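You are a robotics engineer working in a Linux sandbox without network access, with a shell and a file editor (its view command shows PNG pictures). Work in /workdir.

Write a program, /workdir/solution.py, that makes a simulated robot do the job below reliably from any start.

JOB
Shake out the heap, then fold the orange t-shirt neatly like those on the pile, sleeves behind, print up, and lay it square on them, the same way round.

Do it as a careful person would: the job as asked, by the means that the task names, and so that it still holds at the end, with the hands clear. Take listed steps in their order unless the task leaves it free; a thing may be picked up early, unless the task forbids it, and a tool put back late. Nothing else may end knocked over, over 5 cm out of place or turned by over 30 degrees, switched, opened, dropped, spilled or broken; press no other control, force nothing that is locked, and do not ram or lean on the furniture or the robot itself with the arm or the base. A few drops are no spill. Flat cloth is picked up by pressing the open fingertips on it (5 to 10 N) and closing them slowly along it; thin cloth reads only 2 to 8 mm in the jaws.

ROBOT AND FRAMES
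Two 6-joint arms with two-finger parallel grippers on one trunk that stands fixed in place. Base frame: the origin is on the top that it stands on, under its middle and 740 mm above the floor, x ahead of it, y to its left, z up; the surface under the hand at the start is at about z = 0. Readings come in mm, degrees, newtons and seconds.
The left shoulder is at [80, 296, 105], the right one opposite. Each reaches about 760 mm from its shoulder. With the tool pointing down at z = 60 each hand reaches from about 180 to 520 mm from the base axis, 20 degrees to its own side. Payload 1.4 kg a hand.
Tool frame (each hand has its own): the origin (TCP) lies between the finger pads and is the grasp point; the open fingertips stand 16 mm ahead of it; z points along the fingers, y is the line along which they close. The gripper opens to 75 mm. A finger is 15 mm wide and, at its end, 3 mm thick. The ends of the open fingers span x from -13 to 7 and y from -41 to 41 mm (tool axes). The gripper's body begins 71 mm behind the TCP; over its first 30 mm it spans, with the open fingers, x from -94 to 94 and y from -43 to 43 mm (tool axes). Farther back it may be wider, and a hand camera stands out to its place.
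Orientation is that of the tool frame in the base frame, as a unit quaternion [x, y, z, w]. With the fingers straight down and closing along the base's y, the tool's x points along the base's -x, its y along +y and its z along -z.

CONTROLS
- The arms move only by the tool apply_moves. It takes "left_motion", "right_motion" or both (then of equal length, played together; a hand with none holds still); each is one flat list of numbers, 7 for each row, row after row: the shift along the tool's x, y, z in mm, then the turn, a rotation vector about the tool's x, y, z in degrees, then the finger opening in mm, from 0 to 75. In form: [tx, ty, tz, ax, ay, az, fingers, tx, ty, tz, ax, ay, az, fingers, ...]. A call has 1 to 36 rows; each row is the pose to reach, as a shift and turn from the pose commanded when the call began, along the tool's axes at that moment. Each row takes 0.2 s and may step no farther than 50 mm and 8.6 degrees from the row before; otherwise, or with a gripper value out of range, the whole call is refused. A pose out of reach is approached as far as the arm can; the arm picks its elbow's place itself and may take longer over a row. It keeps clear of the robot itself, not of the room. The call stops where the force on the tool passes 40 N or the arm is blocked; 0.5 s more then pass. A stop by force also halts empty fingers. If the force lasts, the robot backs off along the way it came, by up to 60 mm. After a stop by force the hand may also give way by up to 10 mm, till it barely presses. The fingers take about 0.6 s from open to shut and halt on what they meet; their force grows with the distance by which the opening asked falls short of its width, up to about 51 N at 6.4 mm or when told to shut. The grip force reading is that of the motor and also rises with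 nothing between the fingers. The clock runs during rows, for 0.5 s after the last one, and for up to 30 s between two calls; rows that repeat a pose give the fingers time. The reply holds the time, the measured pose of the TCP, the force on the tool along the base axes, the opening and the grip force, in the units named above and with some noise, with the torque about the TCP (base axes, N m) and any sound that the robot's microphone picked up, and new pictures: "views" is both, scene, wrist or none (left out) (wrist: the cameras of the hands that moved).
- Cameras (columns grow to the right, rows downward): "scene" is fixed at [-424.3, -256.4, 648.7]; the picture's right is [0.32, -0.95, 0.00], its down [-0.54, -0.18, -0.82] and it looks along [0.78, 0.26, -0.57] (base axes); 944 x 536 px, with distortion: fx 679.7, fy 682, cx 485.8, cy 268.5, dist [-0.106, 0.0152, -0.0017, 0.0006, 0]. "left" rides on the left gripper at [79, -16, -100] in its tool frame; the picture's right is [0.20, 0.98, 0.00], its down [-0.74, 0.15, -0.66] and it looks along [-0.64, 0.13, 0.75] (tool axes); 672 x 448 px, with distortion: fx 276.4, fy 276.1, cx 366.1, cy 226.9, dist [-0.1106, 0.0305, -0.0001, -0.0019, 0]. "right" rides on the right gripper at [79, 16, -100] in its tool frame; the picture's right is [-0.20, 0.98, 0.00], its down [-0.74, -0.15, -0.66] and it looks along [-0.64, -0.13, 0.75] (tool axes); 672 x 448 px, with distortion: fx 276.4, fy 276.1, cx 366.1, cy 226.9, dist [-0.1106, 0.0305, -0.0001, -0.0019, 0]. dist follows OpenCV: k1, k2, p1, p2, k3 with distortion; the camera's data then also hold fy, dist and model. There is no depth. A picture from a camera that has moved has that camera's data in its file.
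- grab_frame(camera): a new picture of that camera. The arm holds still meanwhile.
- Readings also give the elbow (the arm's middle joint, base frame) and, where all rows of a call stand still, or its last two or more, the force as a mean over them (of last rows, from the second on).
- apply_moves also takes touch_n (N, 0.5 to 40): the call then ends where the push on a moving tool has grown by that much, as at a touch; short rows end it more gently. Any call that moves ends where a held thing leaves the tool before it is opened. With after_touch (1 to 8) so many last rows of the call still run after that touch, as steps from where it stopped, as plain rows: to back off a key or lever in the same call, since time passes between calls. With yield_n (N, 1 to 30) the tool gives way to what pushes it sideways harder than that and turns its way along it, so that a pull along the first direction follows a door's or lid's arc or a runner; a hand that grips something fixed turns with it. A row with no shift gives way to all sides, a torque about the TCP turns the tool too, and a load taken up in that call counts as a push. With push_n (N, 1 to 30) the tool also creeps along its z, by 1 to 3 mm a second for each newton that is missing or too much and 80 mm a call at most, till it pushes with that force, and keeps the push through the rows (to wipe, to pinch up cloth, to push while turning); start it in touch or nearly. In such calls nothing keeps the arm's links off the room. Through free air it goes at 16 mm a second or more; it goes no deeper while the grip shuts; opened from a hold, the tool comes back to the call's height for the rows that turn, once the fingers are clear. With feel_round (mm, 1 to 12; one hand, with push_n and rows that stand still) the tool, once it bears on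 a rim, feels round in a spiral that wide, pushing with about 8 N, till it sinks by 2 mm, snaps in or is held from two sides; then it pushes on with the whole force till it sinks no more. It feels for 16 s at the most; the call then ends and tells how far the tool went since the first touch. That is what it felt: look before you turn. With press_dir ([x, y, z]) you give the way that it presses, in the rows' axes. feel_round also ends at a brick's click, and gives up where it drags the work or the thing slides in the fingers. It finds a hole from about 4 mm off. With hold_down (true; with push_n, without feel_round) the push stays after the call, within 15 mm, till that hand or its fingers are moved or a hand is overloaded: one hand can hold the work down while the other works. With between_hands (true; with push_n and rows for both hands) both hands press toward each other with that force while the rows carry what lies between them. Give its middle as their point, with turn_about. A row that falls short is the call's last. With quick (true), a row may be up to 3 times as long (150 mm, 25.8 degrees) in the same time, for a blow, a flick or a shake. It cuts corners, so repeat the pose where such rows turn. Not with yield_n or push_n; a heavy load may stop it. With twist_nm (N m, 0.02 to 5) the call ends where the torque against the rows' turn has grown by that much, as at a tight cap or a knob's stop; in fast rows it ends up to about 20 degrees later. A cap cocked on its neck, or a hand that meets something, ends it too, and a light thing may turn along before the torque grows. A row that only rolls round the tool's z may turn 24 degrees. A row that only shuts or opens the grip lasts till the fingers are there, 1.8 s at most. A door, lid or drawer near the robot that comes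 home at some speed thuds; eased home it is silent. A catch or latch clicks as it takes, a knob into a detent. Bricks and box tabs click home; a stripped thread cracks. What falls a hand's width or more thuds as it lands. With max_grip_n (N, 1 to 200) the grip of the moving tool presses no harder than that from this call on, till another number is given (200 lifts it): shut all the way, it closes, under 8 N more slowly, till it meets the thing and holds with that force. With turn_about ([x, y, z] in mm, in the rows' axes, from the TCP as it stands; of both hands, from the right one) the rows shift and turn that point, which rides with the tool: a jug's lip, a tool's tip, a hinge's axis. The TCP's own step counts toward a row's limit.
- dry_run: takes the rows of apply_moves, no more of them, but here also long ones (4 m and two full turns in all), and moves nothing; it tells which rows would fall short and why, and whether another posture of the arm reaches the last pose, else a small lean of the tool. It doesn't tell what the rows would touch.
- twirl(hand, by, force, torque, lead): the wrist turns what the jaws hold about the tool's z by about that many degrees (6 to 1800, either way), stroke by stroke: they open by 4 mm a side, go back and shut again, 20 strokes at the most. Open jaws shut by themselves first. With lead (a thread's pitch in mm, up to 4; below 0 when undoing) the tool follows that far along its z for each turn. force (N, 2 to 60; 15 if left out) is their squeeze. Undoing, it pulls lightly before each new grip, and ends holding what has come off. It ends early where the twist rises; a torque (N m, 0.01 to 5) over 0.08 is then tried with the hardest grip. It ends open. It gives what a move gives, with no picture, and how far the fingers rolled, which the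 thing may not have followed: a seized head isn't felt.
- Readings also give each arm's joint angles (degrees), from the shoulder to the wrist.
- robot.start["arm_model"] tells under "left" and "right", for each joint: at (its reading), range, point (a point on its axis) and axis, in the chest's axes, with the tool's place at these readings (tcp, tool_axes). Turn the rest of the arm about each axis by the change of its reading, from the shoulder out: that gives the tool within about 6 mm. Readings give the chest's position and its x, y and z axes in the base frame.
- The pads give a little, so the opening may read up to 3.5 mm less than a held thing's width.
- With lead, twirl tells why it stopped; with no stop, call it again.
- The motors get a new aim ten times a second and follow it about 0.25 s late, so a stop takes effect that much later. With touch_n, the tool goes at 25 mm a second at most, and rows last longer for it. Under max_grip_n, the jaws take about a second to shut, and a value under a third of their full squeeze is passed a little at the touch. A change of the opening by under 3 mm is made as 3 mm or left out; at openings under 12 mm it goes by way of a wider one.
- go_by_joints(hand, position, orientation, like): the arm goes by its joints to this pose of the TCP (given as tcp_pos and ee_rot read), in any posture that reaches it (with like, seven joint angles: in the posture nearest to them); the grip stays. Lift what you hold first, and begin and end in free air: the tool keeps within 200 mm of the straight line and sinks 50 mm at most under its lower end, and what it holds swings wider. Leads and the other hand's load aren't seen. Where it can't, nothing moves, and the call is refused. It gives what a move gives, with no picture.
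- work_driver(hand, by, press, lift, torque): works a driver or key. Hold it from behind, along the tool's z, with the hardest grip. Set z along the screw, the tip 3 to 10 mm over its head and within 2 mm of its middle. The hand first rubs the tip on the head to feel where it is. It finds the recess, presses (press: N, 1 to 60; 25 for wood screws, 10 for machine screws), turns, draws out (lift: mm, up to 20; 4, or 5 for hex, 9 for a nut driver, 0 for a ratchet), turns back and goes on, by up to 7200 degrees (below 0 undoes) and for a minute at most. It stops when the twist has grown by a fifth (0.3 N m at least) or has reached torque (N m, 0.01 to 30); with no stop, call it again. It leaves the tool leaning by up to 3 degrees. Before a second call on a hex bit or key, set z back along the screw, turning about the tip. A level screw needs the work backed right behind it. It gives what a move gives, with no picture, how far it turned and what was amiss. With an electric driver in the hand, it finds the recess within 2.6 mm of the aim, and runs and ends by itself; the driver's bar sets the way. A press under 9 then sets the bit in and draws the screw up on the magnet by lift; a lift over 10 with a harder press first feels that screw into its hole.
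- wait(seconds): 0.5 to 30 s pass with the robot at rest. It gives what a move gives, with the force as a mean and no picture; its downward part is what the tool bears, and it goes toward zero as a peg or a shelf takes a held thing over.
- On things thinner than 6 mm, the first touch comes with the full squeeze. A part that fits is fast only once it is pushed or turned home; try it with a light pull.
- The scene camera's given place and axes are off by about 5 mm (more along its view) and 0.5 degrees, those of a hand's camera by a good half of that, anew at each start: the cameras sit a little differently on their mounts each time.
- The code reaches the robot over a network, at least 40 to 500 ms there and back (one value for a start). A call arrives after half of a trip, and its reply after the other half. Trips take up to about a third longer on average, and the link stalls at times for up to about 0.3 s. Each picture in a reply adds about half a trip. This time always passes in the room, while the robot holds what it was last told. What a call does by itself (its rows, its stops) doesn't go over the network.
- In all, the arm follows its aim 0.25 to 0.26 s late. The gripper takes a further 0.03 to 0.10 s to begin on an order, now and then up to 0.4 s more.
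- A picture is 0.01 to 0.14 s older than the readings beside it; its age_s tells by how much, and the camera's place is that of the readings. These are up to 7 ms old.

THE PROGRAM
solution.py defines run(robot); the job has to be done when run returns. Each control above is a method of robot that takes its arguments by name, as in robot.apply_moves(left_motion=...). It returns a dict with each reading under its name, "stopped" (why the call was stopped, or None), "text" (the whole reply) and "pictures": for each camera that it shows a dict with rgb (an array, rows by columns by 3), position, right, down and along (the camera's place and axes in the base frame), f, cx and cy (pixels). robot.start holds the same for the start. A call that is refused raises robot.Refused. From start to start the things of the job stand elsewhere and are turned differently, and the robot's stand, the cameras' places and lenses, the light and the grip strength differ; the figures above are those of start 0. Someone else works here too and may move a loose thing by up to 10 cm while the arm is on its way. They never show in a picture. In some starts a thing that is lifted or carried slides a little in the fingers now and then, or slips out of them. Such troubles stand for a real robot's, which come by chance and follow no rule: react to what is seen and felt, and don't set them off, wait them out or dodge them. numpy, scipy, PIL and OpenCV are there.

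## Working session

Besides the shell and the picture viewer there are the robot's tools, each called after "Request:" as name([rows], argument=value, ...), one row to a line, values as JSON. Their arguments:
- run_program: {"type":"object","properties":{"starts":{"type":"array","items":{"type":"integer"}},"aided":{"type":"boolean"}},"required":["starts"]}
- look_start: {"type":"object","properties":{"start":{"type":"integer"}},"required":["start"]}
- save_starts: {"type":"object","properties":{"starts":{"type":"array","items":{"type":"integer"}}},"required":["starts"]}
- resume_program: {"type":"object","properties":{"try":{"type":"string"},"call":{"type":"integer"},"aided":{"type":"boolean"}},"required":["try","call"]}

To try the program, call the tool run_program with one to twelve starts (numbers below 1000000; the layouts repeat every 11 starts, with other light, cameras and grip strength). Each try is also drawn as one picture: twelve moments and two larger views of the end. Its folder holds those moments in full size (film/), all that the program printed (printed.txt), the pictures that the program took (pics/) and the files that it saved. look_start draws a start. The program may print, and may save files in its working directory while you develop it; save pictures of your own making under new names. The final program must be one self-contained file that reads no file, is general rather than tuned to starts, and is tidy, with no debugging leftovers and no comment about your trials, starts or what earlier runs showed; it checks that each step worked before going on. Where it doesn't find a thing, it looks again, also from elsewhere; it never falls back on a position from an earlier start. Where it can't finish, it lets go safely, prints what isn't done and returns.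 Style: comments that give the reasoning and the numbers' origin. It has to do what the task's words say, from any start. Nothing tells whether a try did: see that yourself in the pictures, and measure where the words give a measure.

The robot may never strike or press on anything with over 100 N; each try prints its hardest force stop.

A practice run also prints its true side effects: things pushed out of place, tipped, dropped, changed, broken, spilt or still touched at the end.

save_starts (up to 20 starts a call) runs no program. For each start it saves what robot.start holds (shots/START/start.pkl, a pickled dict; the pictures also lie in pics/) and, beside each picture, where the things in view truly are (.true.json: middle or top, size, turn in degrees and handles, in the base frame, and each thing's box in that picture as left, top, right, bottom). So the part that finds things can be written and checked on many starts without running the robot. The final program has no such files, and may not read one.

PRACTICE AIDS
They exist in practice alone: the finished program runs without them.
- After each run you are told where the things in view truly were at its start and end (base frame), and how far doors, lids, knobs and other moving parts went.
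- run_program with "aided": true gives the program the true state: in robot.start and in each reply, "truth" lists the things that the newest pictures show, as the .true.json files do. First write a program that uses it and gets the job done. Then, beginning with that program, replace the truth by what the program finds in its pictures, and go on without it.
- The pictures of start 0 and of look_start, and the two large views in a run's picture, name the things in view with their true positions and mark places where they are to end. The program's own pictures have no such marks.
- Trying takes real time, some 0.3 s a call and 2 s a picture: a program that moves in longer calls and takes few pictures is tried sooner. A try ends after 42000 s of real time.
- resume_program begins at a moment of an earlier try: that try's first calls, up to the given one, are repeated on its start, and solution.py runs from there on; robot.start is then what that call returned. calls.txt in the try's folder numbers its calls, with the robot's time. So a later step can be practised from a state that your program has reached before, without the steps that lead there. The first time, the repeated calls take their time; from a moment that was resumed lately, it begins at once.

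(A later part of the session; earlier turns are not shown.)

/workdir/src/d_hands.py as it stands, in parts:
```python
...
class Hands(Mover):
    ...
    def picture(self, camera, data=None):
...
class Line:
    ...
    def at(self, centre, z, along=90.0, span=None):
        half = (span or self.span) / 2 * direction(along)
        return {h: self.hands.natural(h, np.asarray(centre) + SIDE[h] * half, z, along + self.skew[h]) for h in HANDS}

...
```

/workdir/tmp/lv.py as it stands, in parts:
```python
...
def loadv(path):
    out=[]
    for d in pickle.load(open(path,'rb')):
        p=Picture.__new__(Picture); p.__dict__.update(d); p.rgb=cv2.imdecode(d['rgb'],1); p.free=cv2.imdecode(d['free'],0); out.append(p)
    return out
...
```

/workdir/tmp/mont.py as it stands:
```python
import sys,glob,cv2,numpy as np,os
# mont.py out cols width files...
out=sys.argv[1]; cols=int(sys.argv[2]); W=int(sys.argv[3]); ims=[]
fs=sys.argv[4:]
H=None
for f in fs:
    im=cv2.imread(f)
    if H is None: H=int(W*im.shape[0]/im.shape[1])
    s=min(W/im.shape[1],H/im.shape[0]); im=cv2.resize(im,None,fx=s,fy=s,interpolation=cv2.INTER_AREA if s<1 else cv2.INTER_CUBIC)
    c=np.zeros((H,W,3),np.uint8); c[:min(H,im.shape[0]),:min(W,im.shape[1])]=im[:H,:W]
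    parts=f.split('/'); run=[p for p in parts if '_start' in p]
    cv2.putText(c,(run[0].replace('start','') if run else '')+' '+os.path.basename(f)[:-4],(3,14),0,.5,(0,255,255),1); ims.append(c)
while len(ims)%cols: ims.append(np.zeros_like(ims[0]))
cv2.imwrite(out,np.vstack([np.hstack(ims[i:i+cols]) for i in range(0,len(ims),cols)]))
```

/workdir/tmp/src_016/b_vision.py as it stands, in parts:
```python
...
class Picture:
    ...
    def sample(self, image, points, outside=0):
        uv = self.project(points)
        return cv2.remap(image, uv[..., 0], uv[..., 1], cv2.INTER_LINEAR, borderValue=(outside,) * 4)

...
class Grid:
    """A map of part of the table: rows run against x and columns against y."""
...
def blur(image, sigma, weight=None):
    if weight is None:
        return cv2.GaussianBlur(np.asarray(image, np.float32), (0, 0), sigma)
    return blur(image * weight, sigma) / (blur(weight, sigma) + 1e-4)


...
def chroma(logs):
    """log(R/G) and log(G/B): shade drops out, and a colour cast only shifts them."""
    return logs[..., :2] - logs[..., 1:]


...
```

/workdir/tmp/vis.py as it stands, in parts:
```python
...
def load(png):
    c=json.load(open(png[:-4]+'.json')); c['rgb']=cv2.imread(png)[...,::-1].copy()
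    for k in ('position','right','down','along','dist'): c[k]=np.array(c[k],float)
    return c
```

```bash
cd /workdir && sed -n 1,135p dev/e10.py | cut -c1-260 | head -75
```

```text
LIMIT = 3700
F = 83.
def hanging(w, spy, tag):
    cv2.imwrite('h%02d_%s.jpg' % (COUNT[0], tag), w.grab('scene')['rgb'][..., ::-1])
def begin(spy):
    w = Spreader(spy)
    pics = [w.picture(c, spy.start['pictures'][c]) for c in ('left', 'right', 'scene')]
    for q in ([22, -8, 92, 84, 90, -60], [-5, -14, 102, 64, 90, 50], SURVEY):
        w.go({h: np.array(q, float) for h in HANDS}, {'hold': HANDS, 'rows': 2})
        pics += [w.picture(h) for h in HANDS]
    pics.append(w.picture('scene'))
    for c in ('left', 'right', 'scene'):
        own = [p for p in pics if (p.hand or 'scene') == c]; w.wood[c] = wood_colour(own)
        for p in own: p.wood = w.wood[c]
    n = calibrate(pics, w.arms); measure_room(pics, w.room)
    log('calib', n, w.room.far, w.room.left, w.room.right, w.wood)
    save_state(w)
    with open('calib.pkl', 'wb') as f: pickle.dump([dict(p.__dict__, rgb=cv2.imencode('.png', p.rgb)[1], free=cv2.imencode('.png', p.free)[1]) for p in pics], f)
    return w, Sight(pics[-3:-1], w.room, 10)
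class Strip:
    def __init__(self, sight, up):
        out = left_of(up); along = sight.outline @ up
        edge = np.array([sight.border(sight.centre + (t - sight.centre @ up) * up, out) for t in np.linspace(along.min() + 40, along.max() - 70, 12)])
        slope, offset = np.polyfit(edge @ up, edge @ out, 1)
        self.up = unit(up + slope * out); self.inward = -left_of(self.up)
        self.top, _, self.misfit = sight.yoke(self.up, YOKE[np.abs(YOKE[:, 1]) <= 70])
        self.half = (self.top - offset * out) @ self.inward; self.origin = self.top - self.half * self.inward
        self.length = (self.top - sight.border(self.top - 200 * self.up, -self.up)) @ self.up
        self.widths = [(sight.border(self.at(t, 40), self.inward) - self.origin) @ self.inward for t in (70, 130, 200, 280, self.length - 35)]
        log('strip half %.0f length %.0f misfit %.1f' % (self.half, self.length, self.misfit), np.round(self.widths))
    def at(self, down, across): return self.origin - down * self.up + across * self.inward
def fold_over(w, travel, peak, land, tilt=0.0):
    """travel: {hand: xy vector}"""
    a = {h: w.arms[h].tip() for h in travel}; R = {h: w.arms[h].orientation() for h in travel}; steps = []
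    for f in (.08, .2, .35, .5, .65, .8, .92, 1):
        st = {'pace': .55}
        for h, d in travel.items():
            n = np.linalg.norm(d); z = min(peak[h], 6 + .95 * n * f, land + .9 * n * (1 - f))
            st[h] = (xyz(a[h][:2] + f * d, z), turn(tilt * f * unit(np.cross([0, 0, 1.], xyz(d, 0)))) @ R[h])
        steps.append(st)
    w.go(*steps[:4]); w.check_hold(list(travel)); hanging(w, w.robot, 'mid'); w.go(*steps[4:]); w.check_hold(list(travel))
    w.release(list(travel), 28, 30 * unit(sum(travel.values())), 55)
def second_fold(w, s, spy, var):
    st = Strip(s, direction(-90)); W = np.clip(2 * st.half, 168, 178); n = st.inward
    hem = s.border(st.at(st.length - 24, W), n) - 13 * n
    rel = s.outline - st.origin; part = s.outline[(rel @ st.up > -230)]; b = (part - st.origin) @ n
    cuff = part[b > b.max() - 30].mean(0); sleeve = s.border(cuff - 40 * n, n) - 14 * n; sleeve = sleeve + n * min(0, (sleeve[0] - 108) / -n[0])
    gs = {'left': (hem, heading(n)), 'right': (sleeve, heading(n))}; cost, gs = w.best_grasps(gs); log('cost', cost)
    show(s, 'fold1', [hem, sleeve, st.top], [[st.at(0, 0), st.at(st.length, 0), st.at(st.length, W), st.at(0, W)]], spy=spy)
    w.pinch(gs, opening=30, toward=-n)
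    d = {h: (w.arms[h].tip()[:2] - st.origin) @ n - W for h in HANDS}; log('flaps', d)
    fold_over(w, {h: -2 * d[h] * n for h in HANDS}, {h: 22 + .55 * d[h] for h in HANDS}, 20, 15)
def half_fold(w, s, spy, var):
    st = Strip(s, direction(-90)); u, n = st.up, st.inward; mid = st.widths[2] / 2; fold = st.length / 2 + 12
    if '2' in var:
        spots = [s.border(st.at(70, b), u) - 20 * u for b in (20, st.widths[0] - 20)]
        cost, gs = w.best_grasps({h: (p, heading(n)) for h, p in zip(HANDS, spots)}); log('cost', cost)
        show(s, 'strip', spots, spy=spy); w.pinch(gs, opening=36)
    else:
        spot = s.border(st.at(70, mid), u) - 15 * u; cost, gs = w.best_grasps({'left': (spot, heading(u))}); log('cost', cost)
        show(s, 'strip', [spot], spy=spy); w.pinch(gs, opening=34, toward=-u)
    travel = {h: -2 * ((w.arms[h].tip()[:2] - st.at(fold, 0)) @ u) * u for h in gs}
    fold_over(w, travel, dict.fromkeys(gs, 135 if 'H' in var else 75 if 'L' in var else 100), 26, 0 if '2' in var else 55)
    return -u
class Packet:
    def __init__(self, sight, up):
        xy = sight.grid.xy[sight.mask]; best = None
        for u in direction(heading(up) + np.arange(-40, 41, 1.)).T:
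            low, high = np.percentile(xy @ np.array([u, left_of(u)]).T, [1, 99], axis=0)
            if best is None or np.prod(high - low) < best[0]: best = (np.prod(high - low), u, low, high)
        _, self.up, low, high = best; self.size = (high - low) / .98 + 3; self.centre = (low + high) / 2 @ [self.up, left_of(self.up)]
        log('packet', self.centre, heading(self.up), self.size, 'fill %.2f' % (sight.area / np.prod(self.size)))
    def box(self): return self.centre + np.array([[-1, -1], [-1, 1], [1, 1], [1, -1]]) * self.size / 2 @ [self.up, left_of(self.up)]
def tow_plan(w, pk, goal, goal_up, leads):
    best = None; t = np.linspace(0, 1, 41)[:, None]
```

```bash
cd /workdir && python3 tmp/mont.py tmp/m1.jpg 4 480 $(for s in 0 3 8 9 13; do ls runs/016_start$s/v*_fold1.jpg runs/016_start$s/v*_strip.jpg; ls runs/016_start$s/v*_packet.jpg | head -1; ls runs/016_start$s/v*_end.jpg | head -1; done); python3 tmp/mont.py tmp/m2.jpg 4 480 runs/012_start2/v0[789]*.jpg runs/012_start15/v08*.jpg runs/012_start7/v0[789]*.jpg runs/012_start7/v10*.jpg runs/012_start8/v0[789]*.jpg runs/012_start6/v09*.jpg; ls runs/012_start{2,6,7,8,15}/h*.jpg
```

```text
runs/012_start15/h03_ends.jpg
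runs/012_start15/h04_hem.jpg
runs/012_start15/h05_fold1.jpg
runs/012_start15/h06_fold2.jpg
runs/012_start15/h07_over.jpg
runs/012_start15/h07_packet.jpg
runs/012_start15/h07_placed.jpg
runs/012_start15/h08_end.jpg
runs/012_start15/h_left.jpg
runs/012_start2/h03_ends.jpg
runs/012_start2/h04_corner.jpg
runs/012_start2/h05_hem.jpg
runs/012_start2/h06_fold1.jpg
runs/012_start2/h07_half.jpg
runs/012_start2/h08_over.jpg
runs/012_start2/h08_packet.jpg
runs/012_start2/h08_placed.jpg
runs/012_start2/h09_end.jpg
runs/012_start2/h_left.jpg
runs/012_start6/h02_ends.jpg
runs/012_start6/h03_corner.jpg
runs/012_start6/h04_corner.jpg
runs/012_start6/h05_sleeves.jpg
runs/012_start6/h06_hem.jpg
runs/012_start6/h07_fold1.jpg
runs/012_start6/h08_over.jpg
runs/012_start6/h08_packet.jpg
runs/012_start6/h08_placed.jpg
runs/012_start6/h09_end.jpg
runs/012_start6/h_left.jpg
runs/012_start7/h03_ends.jpg
runs/012_start7/h04_corner.jpg
runs/012_start7/h05_hem.jpg
runs/012_start7/h06_fold1.jpg
runs/012_start7/h07_fold2.jpg
runs/012_start7/h08_half.jpg
runs/012_start7/h09_over.jpg
runs/012_start7/h09_packet.jpg
runs/012_start7/h09_placed.jpg
runs/012_start7/h10_end.jpg
runs/012_start7/h_left.jpg
runs/012_start8/h03_ends.jpg
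runs/012_start8/h04_sleeves.jpg
runs/012_start8/h05_hem.jpg
runs/012_start8/h06_fold1.jpg
runs/012_start8/h07_half.jpg
runs/012_start8/h08_over.jpg
runs/012_start8/h08_packet.jpg
runs/012_start8/h08_placed.jpg
runs/012_start8/h09_end.jpg
runs/012_start8/h_left.jpg
```

View /workdir/tmp/m1.jpg

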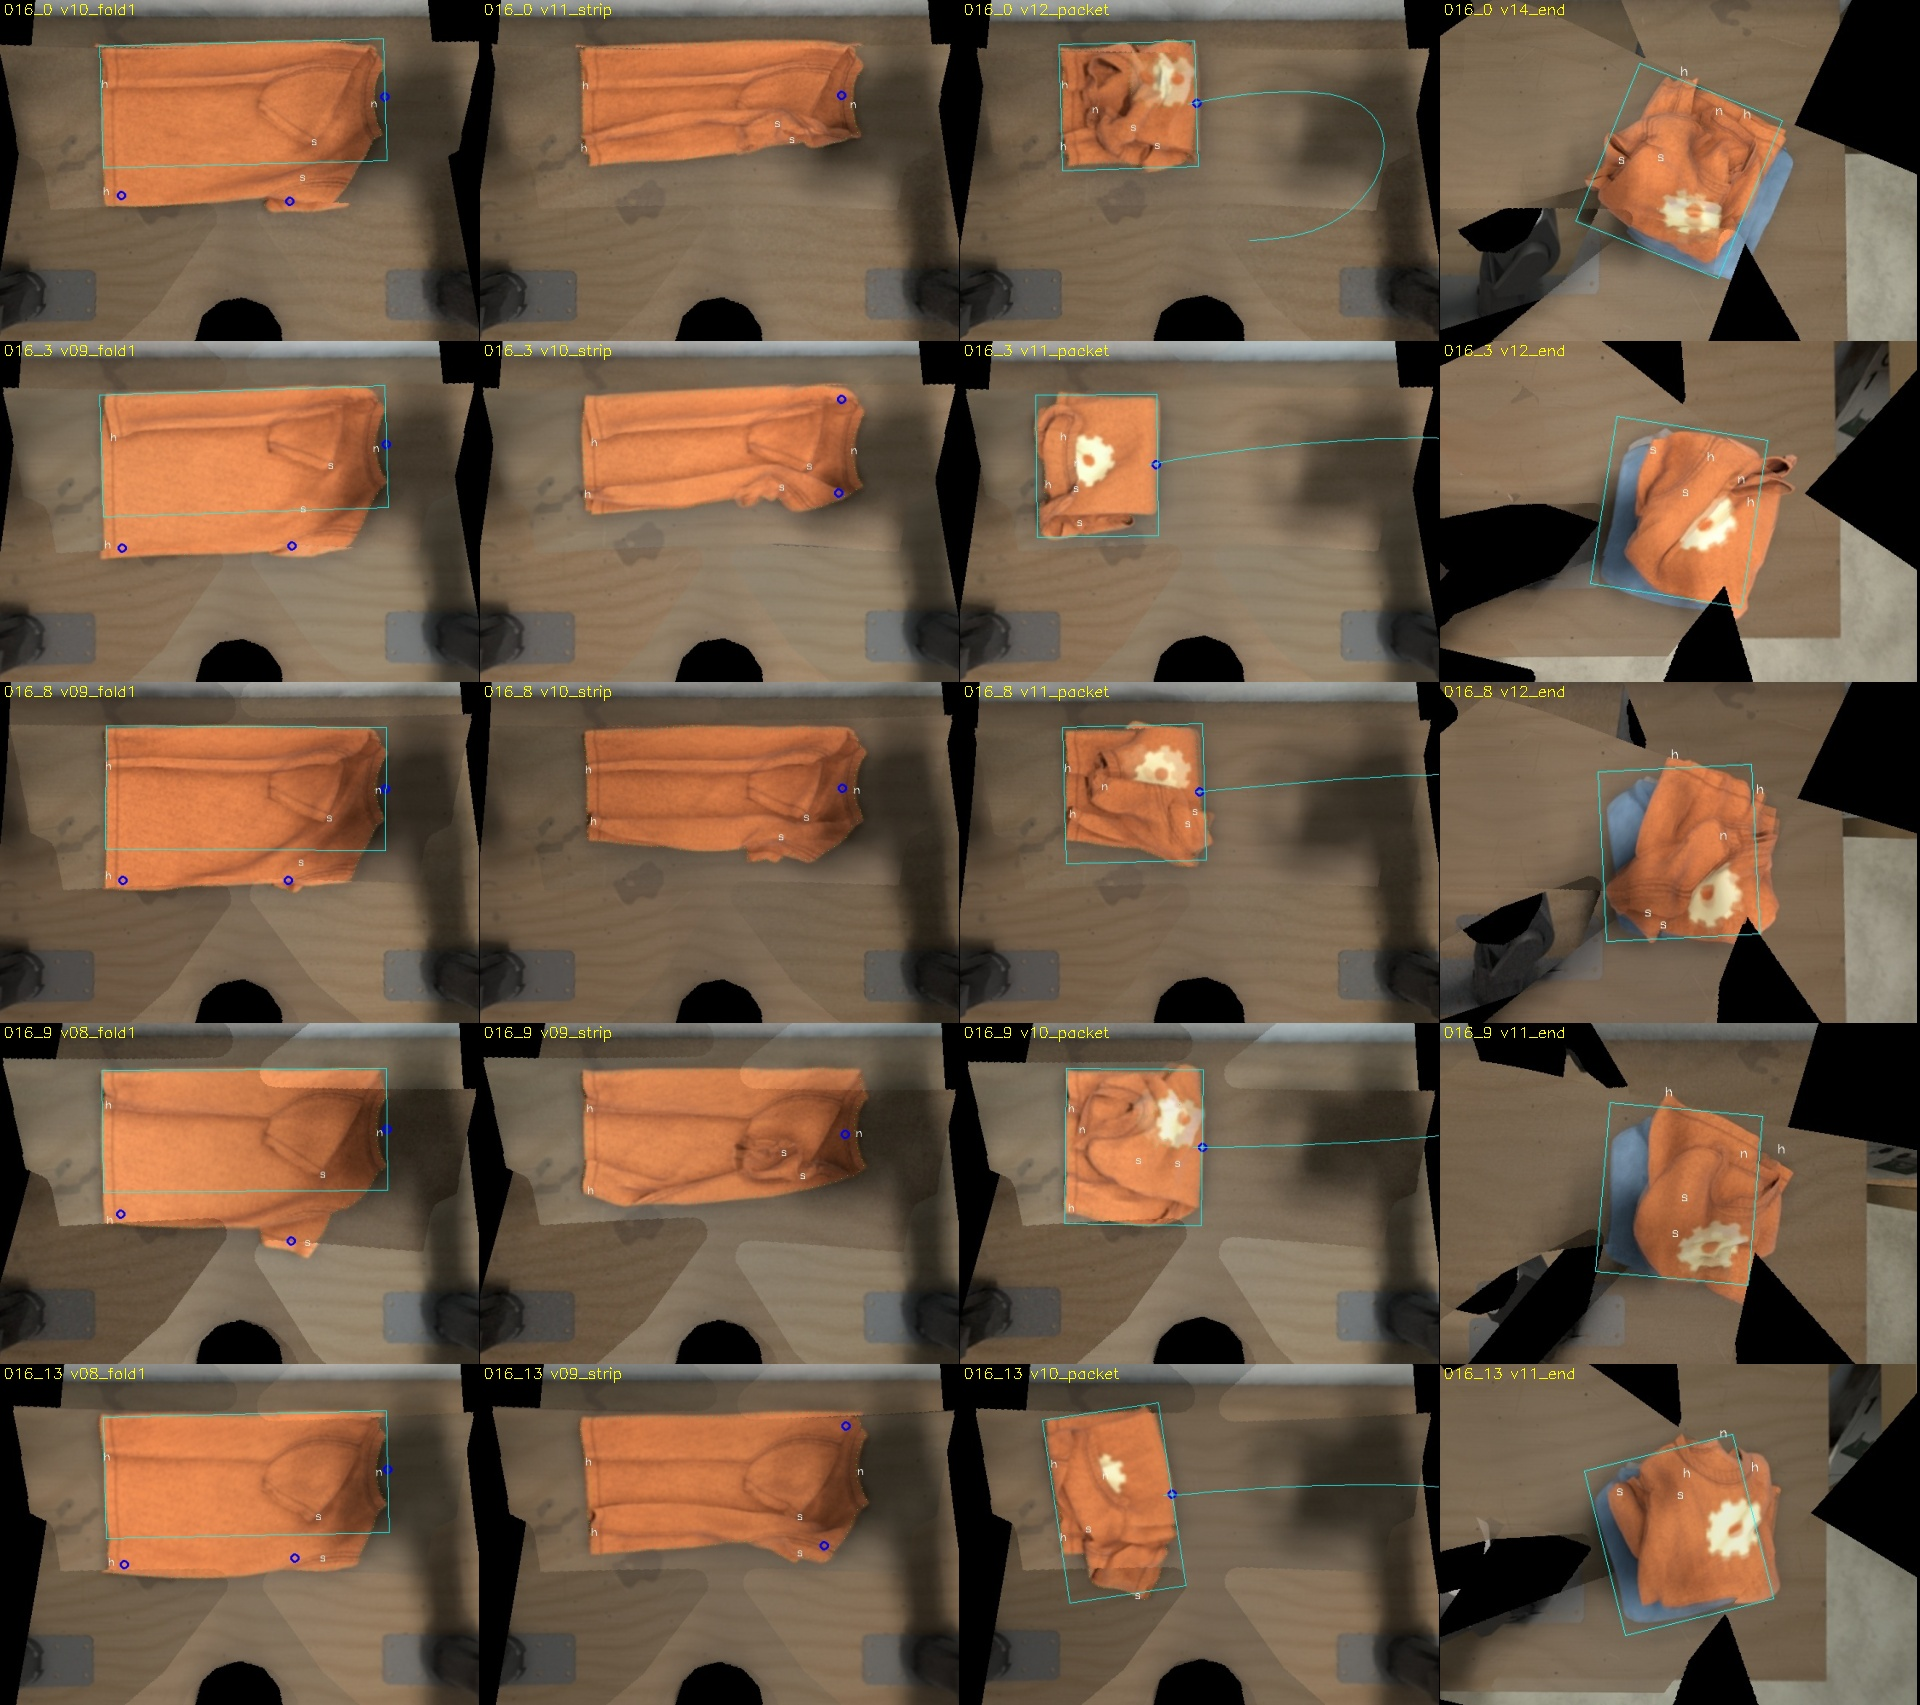

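View /workdir/tmp/m2.jpg

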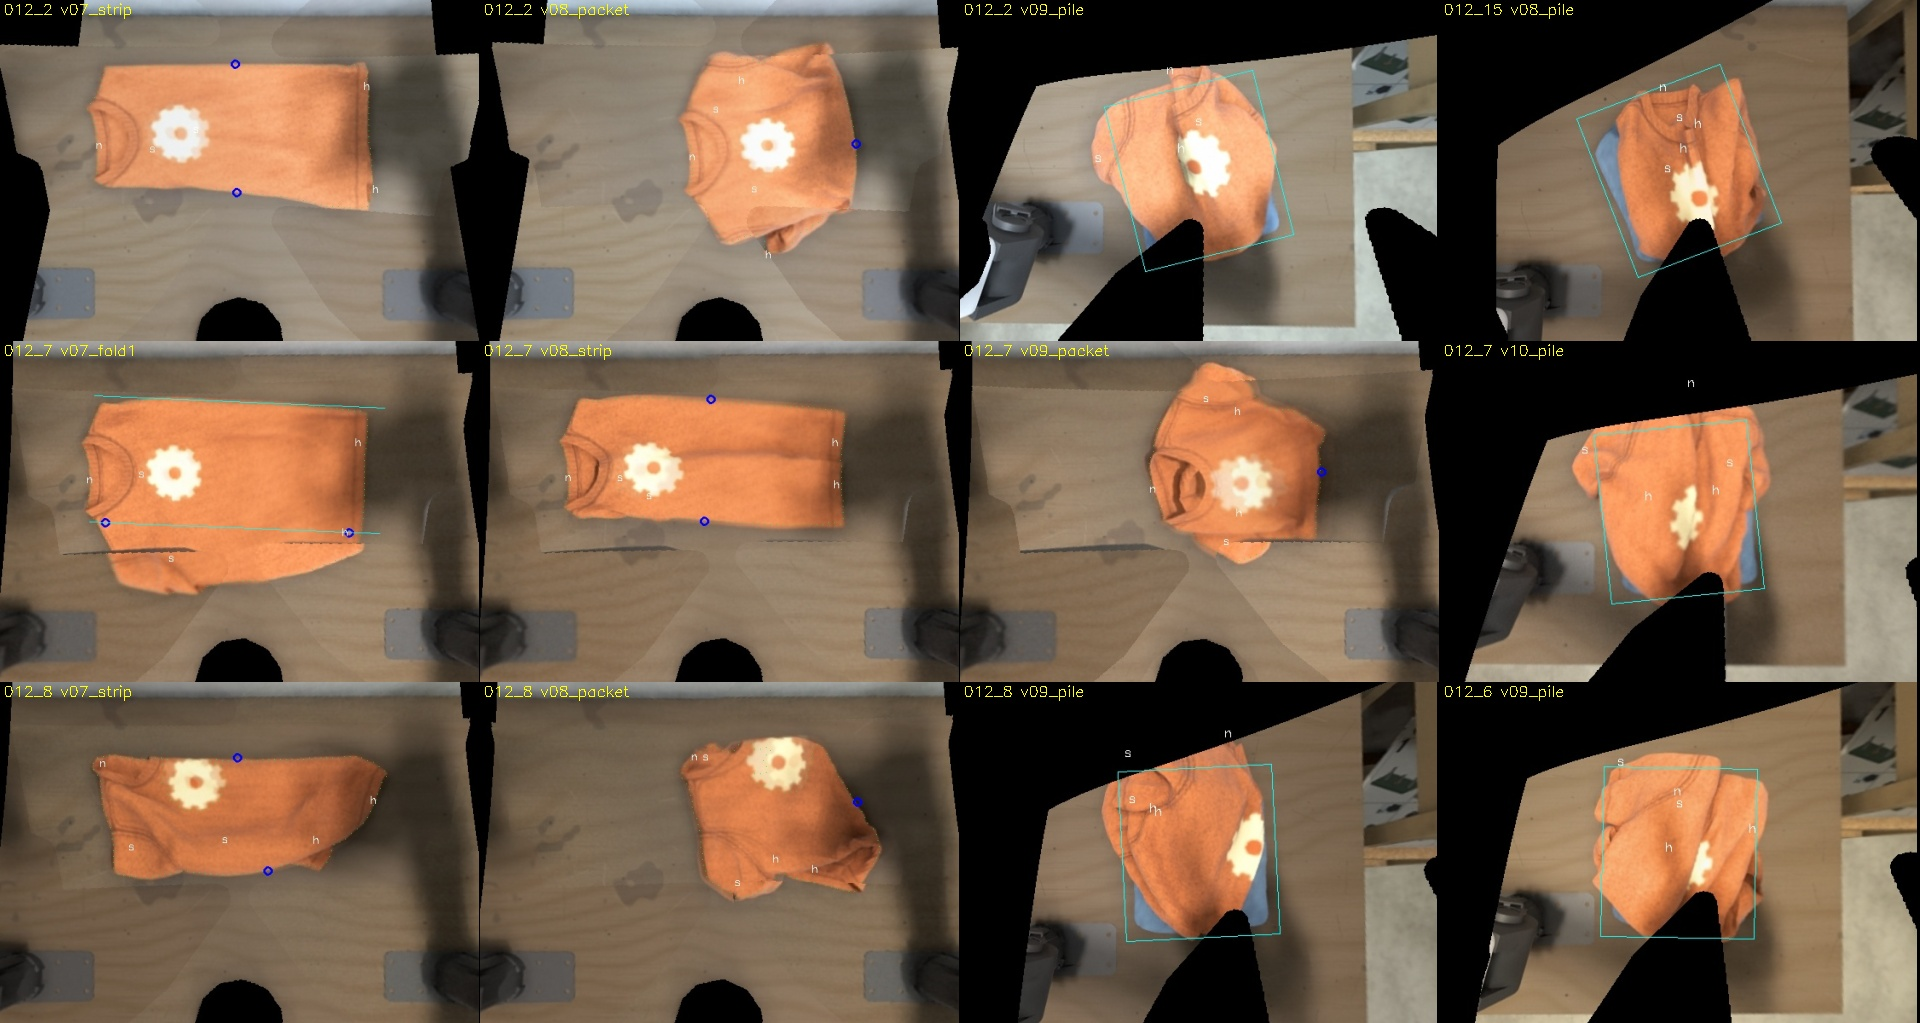

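```bash
cd /workdir && cat tmp/lv.py; python3 tmp/mont.py tmp/m1.jpg 4 480 runs/013_start*/v01_pile.jpg shots/1/pics/*scene.png shots/12/pics/*right.png shots/23/pics/*scene.png shots/1/pics/*left.png; ls shots/1 shots/1/pics; grep -h 'blue\|grey' -A12 shots/1/pics/*scene.true.json | tr -d ' \n' | cut -c1-900; echo; grep '^#' runs/014_start5/log.txt | grep wall | tail -12 | cut -c1-60
```

```text
import os,time,sys,glob,re,ast; ns={}
exec(open('/workdir/solution.py').read(),ns); globals().update(ns)
def loadv(path):
    out=[]
    for d in pickle.load(open(path,'rb')):
        p=Picture.__new__(Picture); p.__dict__.update(d); p.rgb=cv2.imdecode(d['rgb'],1); p.free=cv2.imdecode(d['free'],0); out.append(p)
    return out
def room_of(run):
    r=Room(); m=re.search(r'calib \S+ (\S+) (\S+) (\S+)',open(run+'/log.txt').read())
    r.far,r.left,r.right=map(float,m.groups()) if m else (444,460,-740); return r
def truths(run):
    out={}; t=None
    for l in open(run+'/log.txt'):
        if '   truth' in l:
            try: t=ast.literal_eval(l[l.index('{'):])
            except Exception: pass
        m=re.match(r'\s+view (\d+) (\S+)',l)
        if m: out[int(m.group(1))]=(m.group(2),t)
    return out
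shots/1:
pics
start.pkl

shots/1/pics:
000_left.json
000_left.png
000_left.true.json
000_right.json
000_right.png
000_right.true.json
000_scene.json
000_scene.png
000_scene.true.json
{"time_s":0.0,"things":[{"name":"smalloranget-shirt","centre":[191.0,209.0,22.0],"corners":[[199.0,319.0,36.0],[117.0,274.0,2.0],[162.0,99.0,7.0],[308.0,204.0,21.0]],"top_z":56.0,"own_corners":[[268.0,165.0,2.0],[258.0,256.0,10.0],[198.0,315.0,15.0],[150.0,111.0,1.0]],"lies_open":0.24,"neck":[148.0,309.0,7.0],"box":[485,179,595,286]},{"name":"foldedbluet-shirt","centre":[228.0,-123.0,30.0],"size":[180.0,199.0,20.0],"yaw":-92.0,"tilt":0,"foot_top_z":[20.0,41.0],"box":[465,428,595,470]},{"name":"foldedgreyt-shirt","centre":[233.0,-130.0,10.0],"size":[180.0,199.0,20.0],"yaw":-94.0,"tilt":0,"foot_top_z":[-2.0,22.0],"box":[468,445,594,480]}]}
grep: runs/014_start5/log.txt: No such file or directory
```

View /workdir/tmp/m1.jpg

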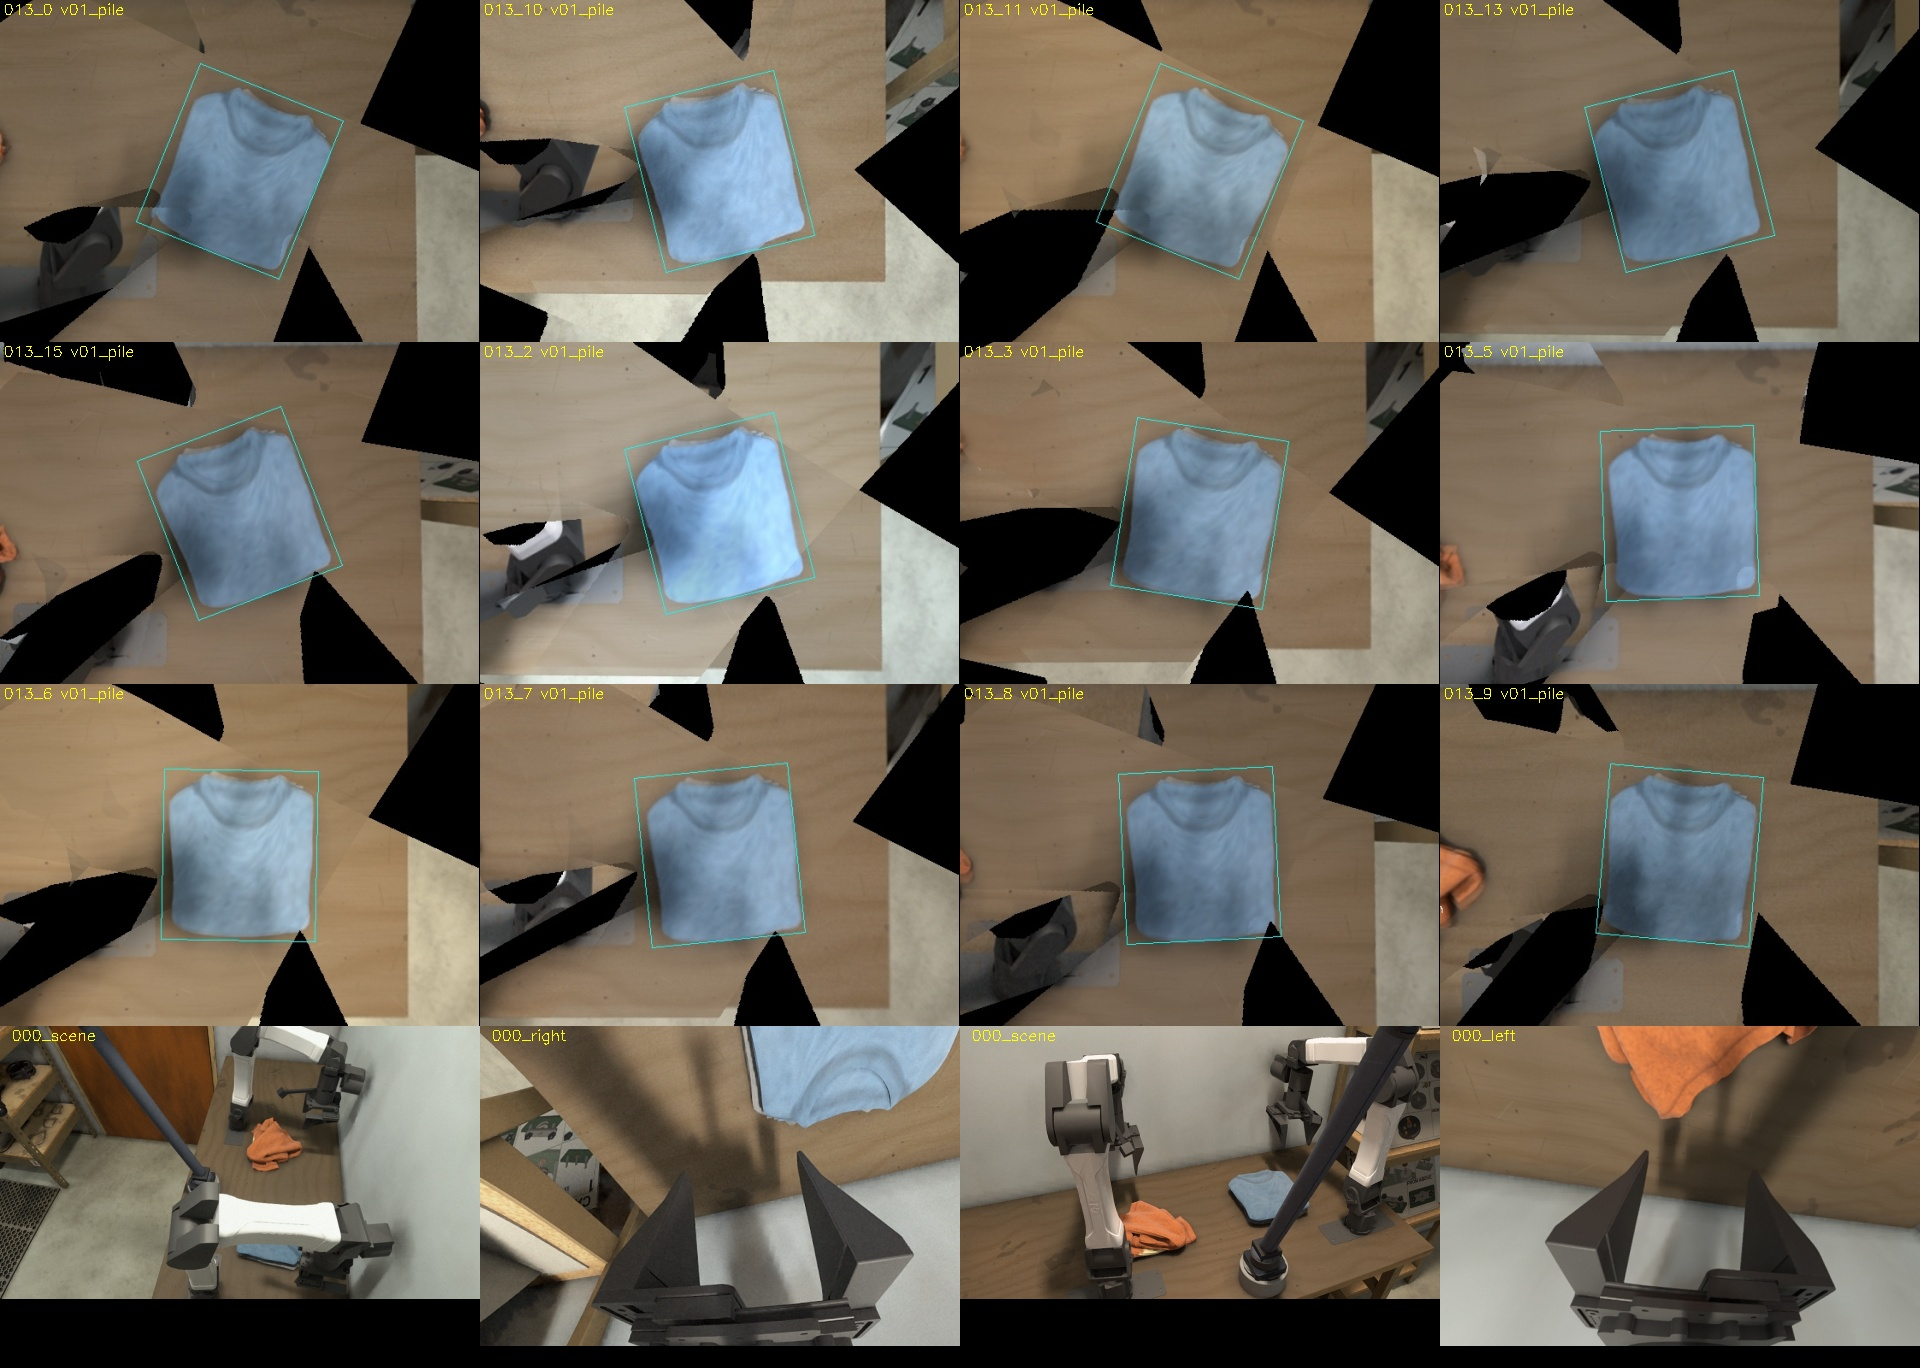

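```bash
cd /workdir/tmp && cat > t30.py <<'E'
from lv import *
import json
def blueness(picture, points):
    logs = picture.sample(picture.logs(), points)
    tint = blur(chroma(logs), 0.7) - picture.wood
    return np.where(picture.sample(picture.free, points) > 0, -tint.sum(-1), np.nan)
ims=[]
for s in (0,2,3,5,6,7,8,9,10,11,13,15):
    run='/workdir/runs/013_start%d'%s; ps=loadv(run+'/v01.pkl')
    tr=[t for f in glob.glob('/workdir/shots/%d/pics/*scene.true.json'%s) for t in json.load(open(f))['things'] if 'blue' in t['name']]
    if not tr: print(s,'no truth'); continue
    t=tr[0]; c=np.array(t['centre'][:2]); g=Grid((c[0]-200,c[0]+200),(c[1]-200,c[1]+300),2.0)
    for p in ps:
        if p.wood is None: p.wood=np.array([.2,.2])
    b=[blueness(p,g.at(36)) for p in ps]
    inner=np.linalg.norm(g.xy-c,axis=-1)<60
    print(s,[p.hand for p in ps],[np.round(np.nanpercentile(x[inner],[2,50,98]),2).tolist() for x in b])
    ims.append(np.hstack([np.nan_to_num(np.clip(x*180+40,0,255)) for x in b[:3]]))
cv2.imwrite('m1.jpg',np.vstack([np.hstack(ims[i:i+2]) for i in range(0,len(ims)-1,2)]))
E
python3 t30.py
```

```text
0 ['right', 'right', None] [[0.71, 0.74, 0.8], [0.73, 0.76, 0.82], [0.69, 0.76, 0.81]]
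2 ['right', 'right', None] [[0.51, 0.64, 0.78], [0.65, 0.7, 0.8], [0.65, 0.69, 0.75]]
3 ['right', 'right', None] [[0.7, 0.73, 0.81], [0.7, 0.75, 0.81], [nan, nan, nan]]
5 ['right', 'right', None] [[0.69, 0.72, 0.81], [0.7, 0.75, 0.82], [0.68, 0.74, 0.82]]
6 ['right', 'right', None] [[0.69, 0.73, 0.8], [0.7, 0.74, 0.81], [nan, nan, nan]]
7 ['right', 'right', None] [[0.69, 0.73, 0.82], [0.7, 0.74, 0.82], [0.71, 0.74, 0.78]]
8 ['right', 'right', None] [[0.71, 0.75, 0.82], [0.73, 0.77, 0.84], [0.7, 0.77, 0.84]]
9 ['right', 'right', None] [[0.72, 0.75, 0.82], [0.73, 0.79, 0.83], [nan, nan, nan]]
10 ['right', 'right', None] [[0.7, 0.73, 0.83], [0.7, 0.73, 0.83], [0.65, 0.71, 0.76]]
11 ['right', 'right', None] [[0.7, 0.73, 0.79], [0.72, 0.75, 0.81], [nan, nan, nan]]
13 ['right', 'right', None] [[0.71, 0.75, 0.81], [0.71, 0.76, 0.82], [nan, nan, nan]]
15 ['right', 'right', None] [[0.71, 0.74, 0.8], [0.72, 0.76, 0.81], [nan, nan, nan]]
numpy/lib/_nanfunctions_impl.py:1406: RuntimeWarning: All-NaN slice encountered
  return _nanquantile_unchecked(
[ WARN:0@1.714] global loadsave.cpp:1063 imwrite_ Unsupported depth image for selected encoder is fallbacked to CV_8U.
```

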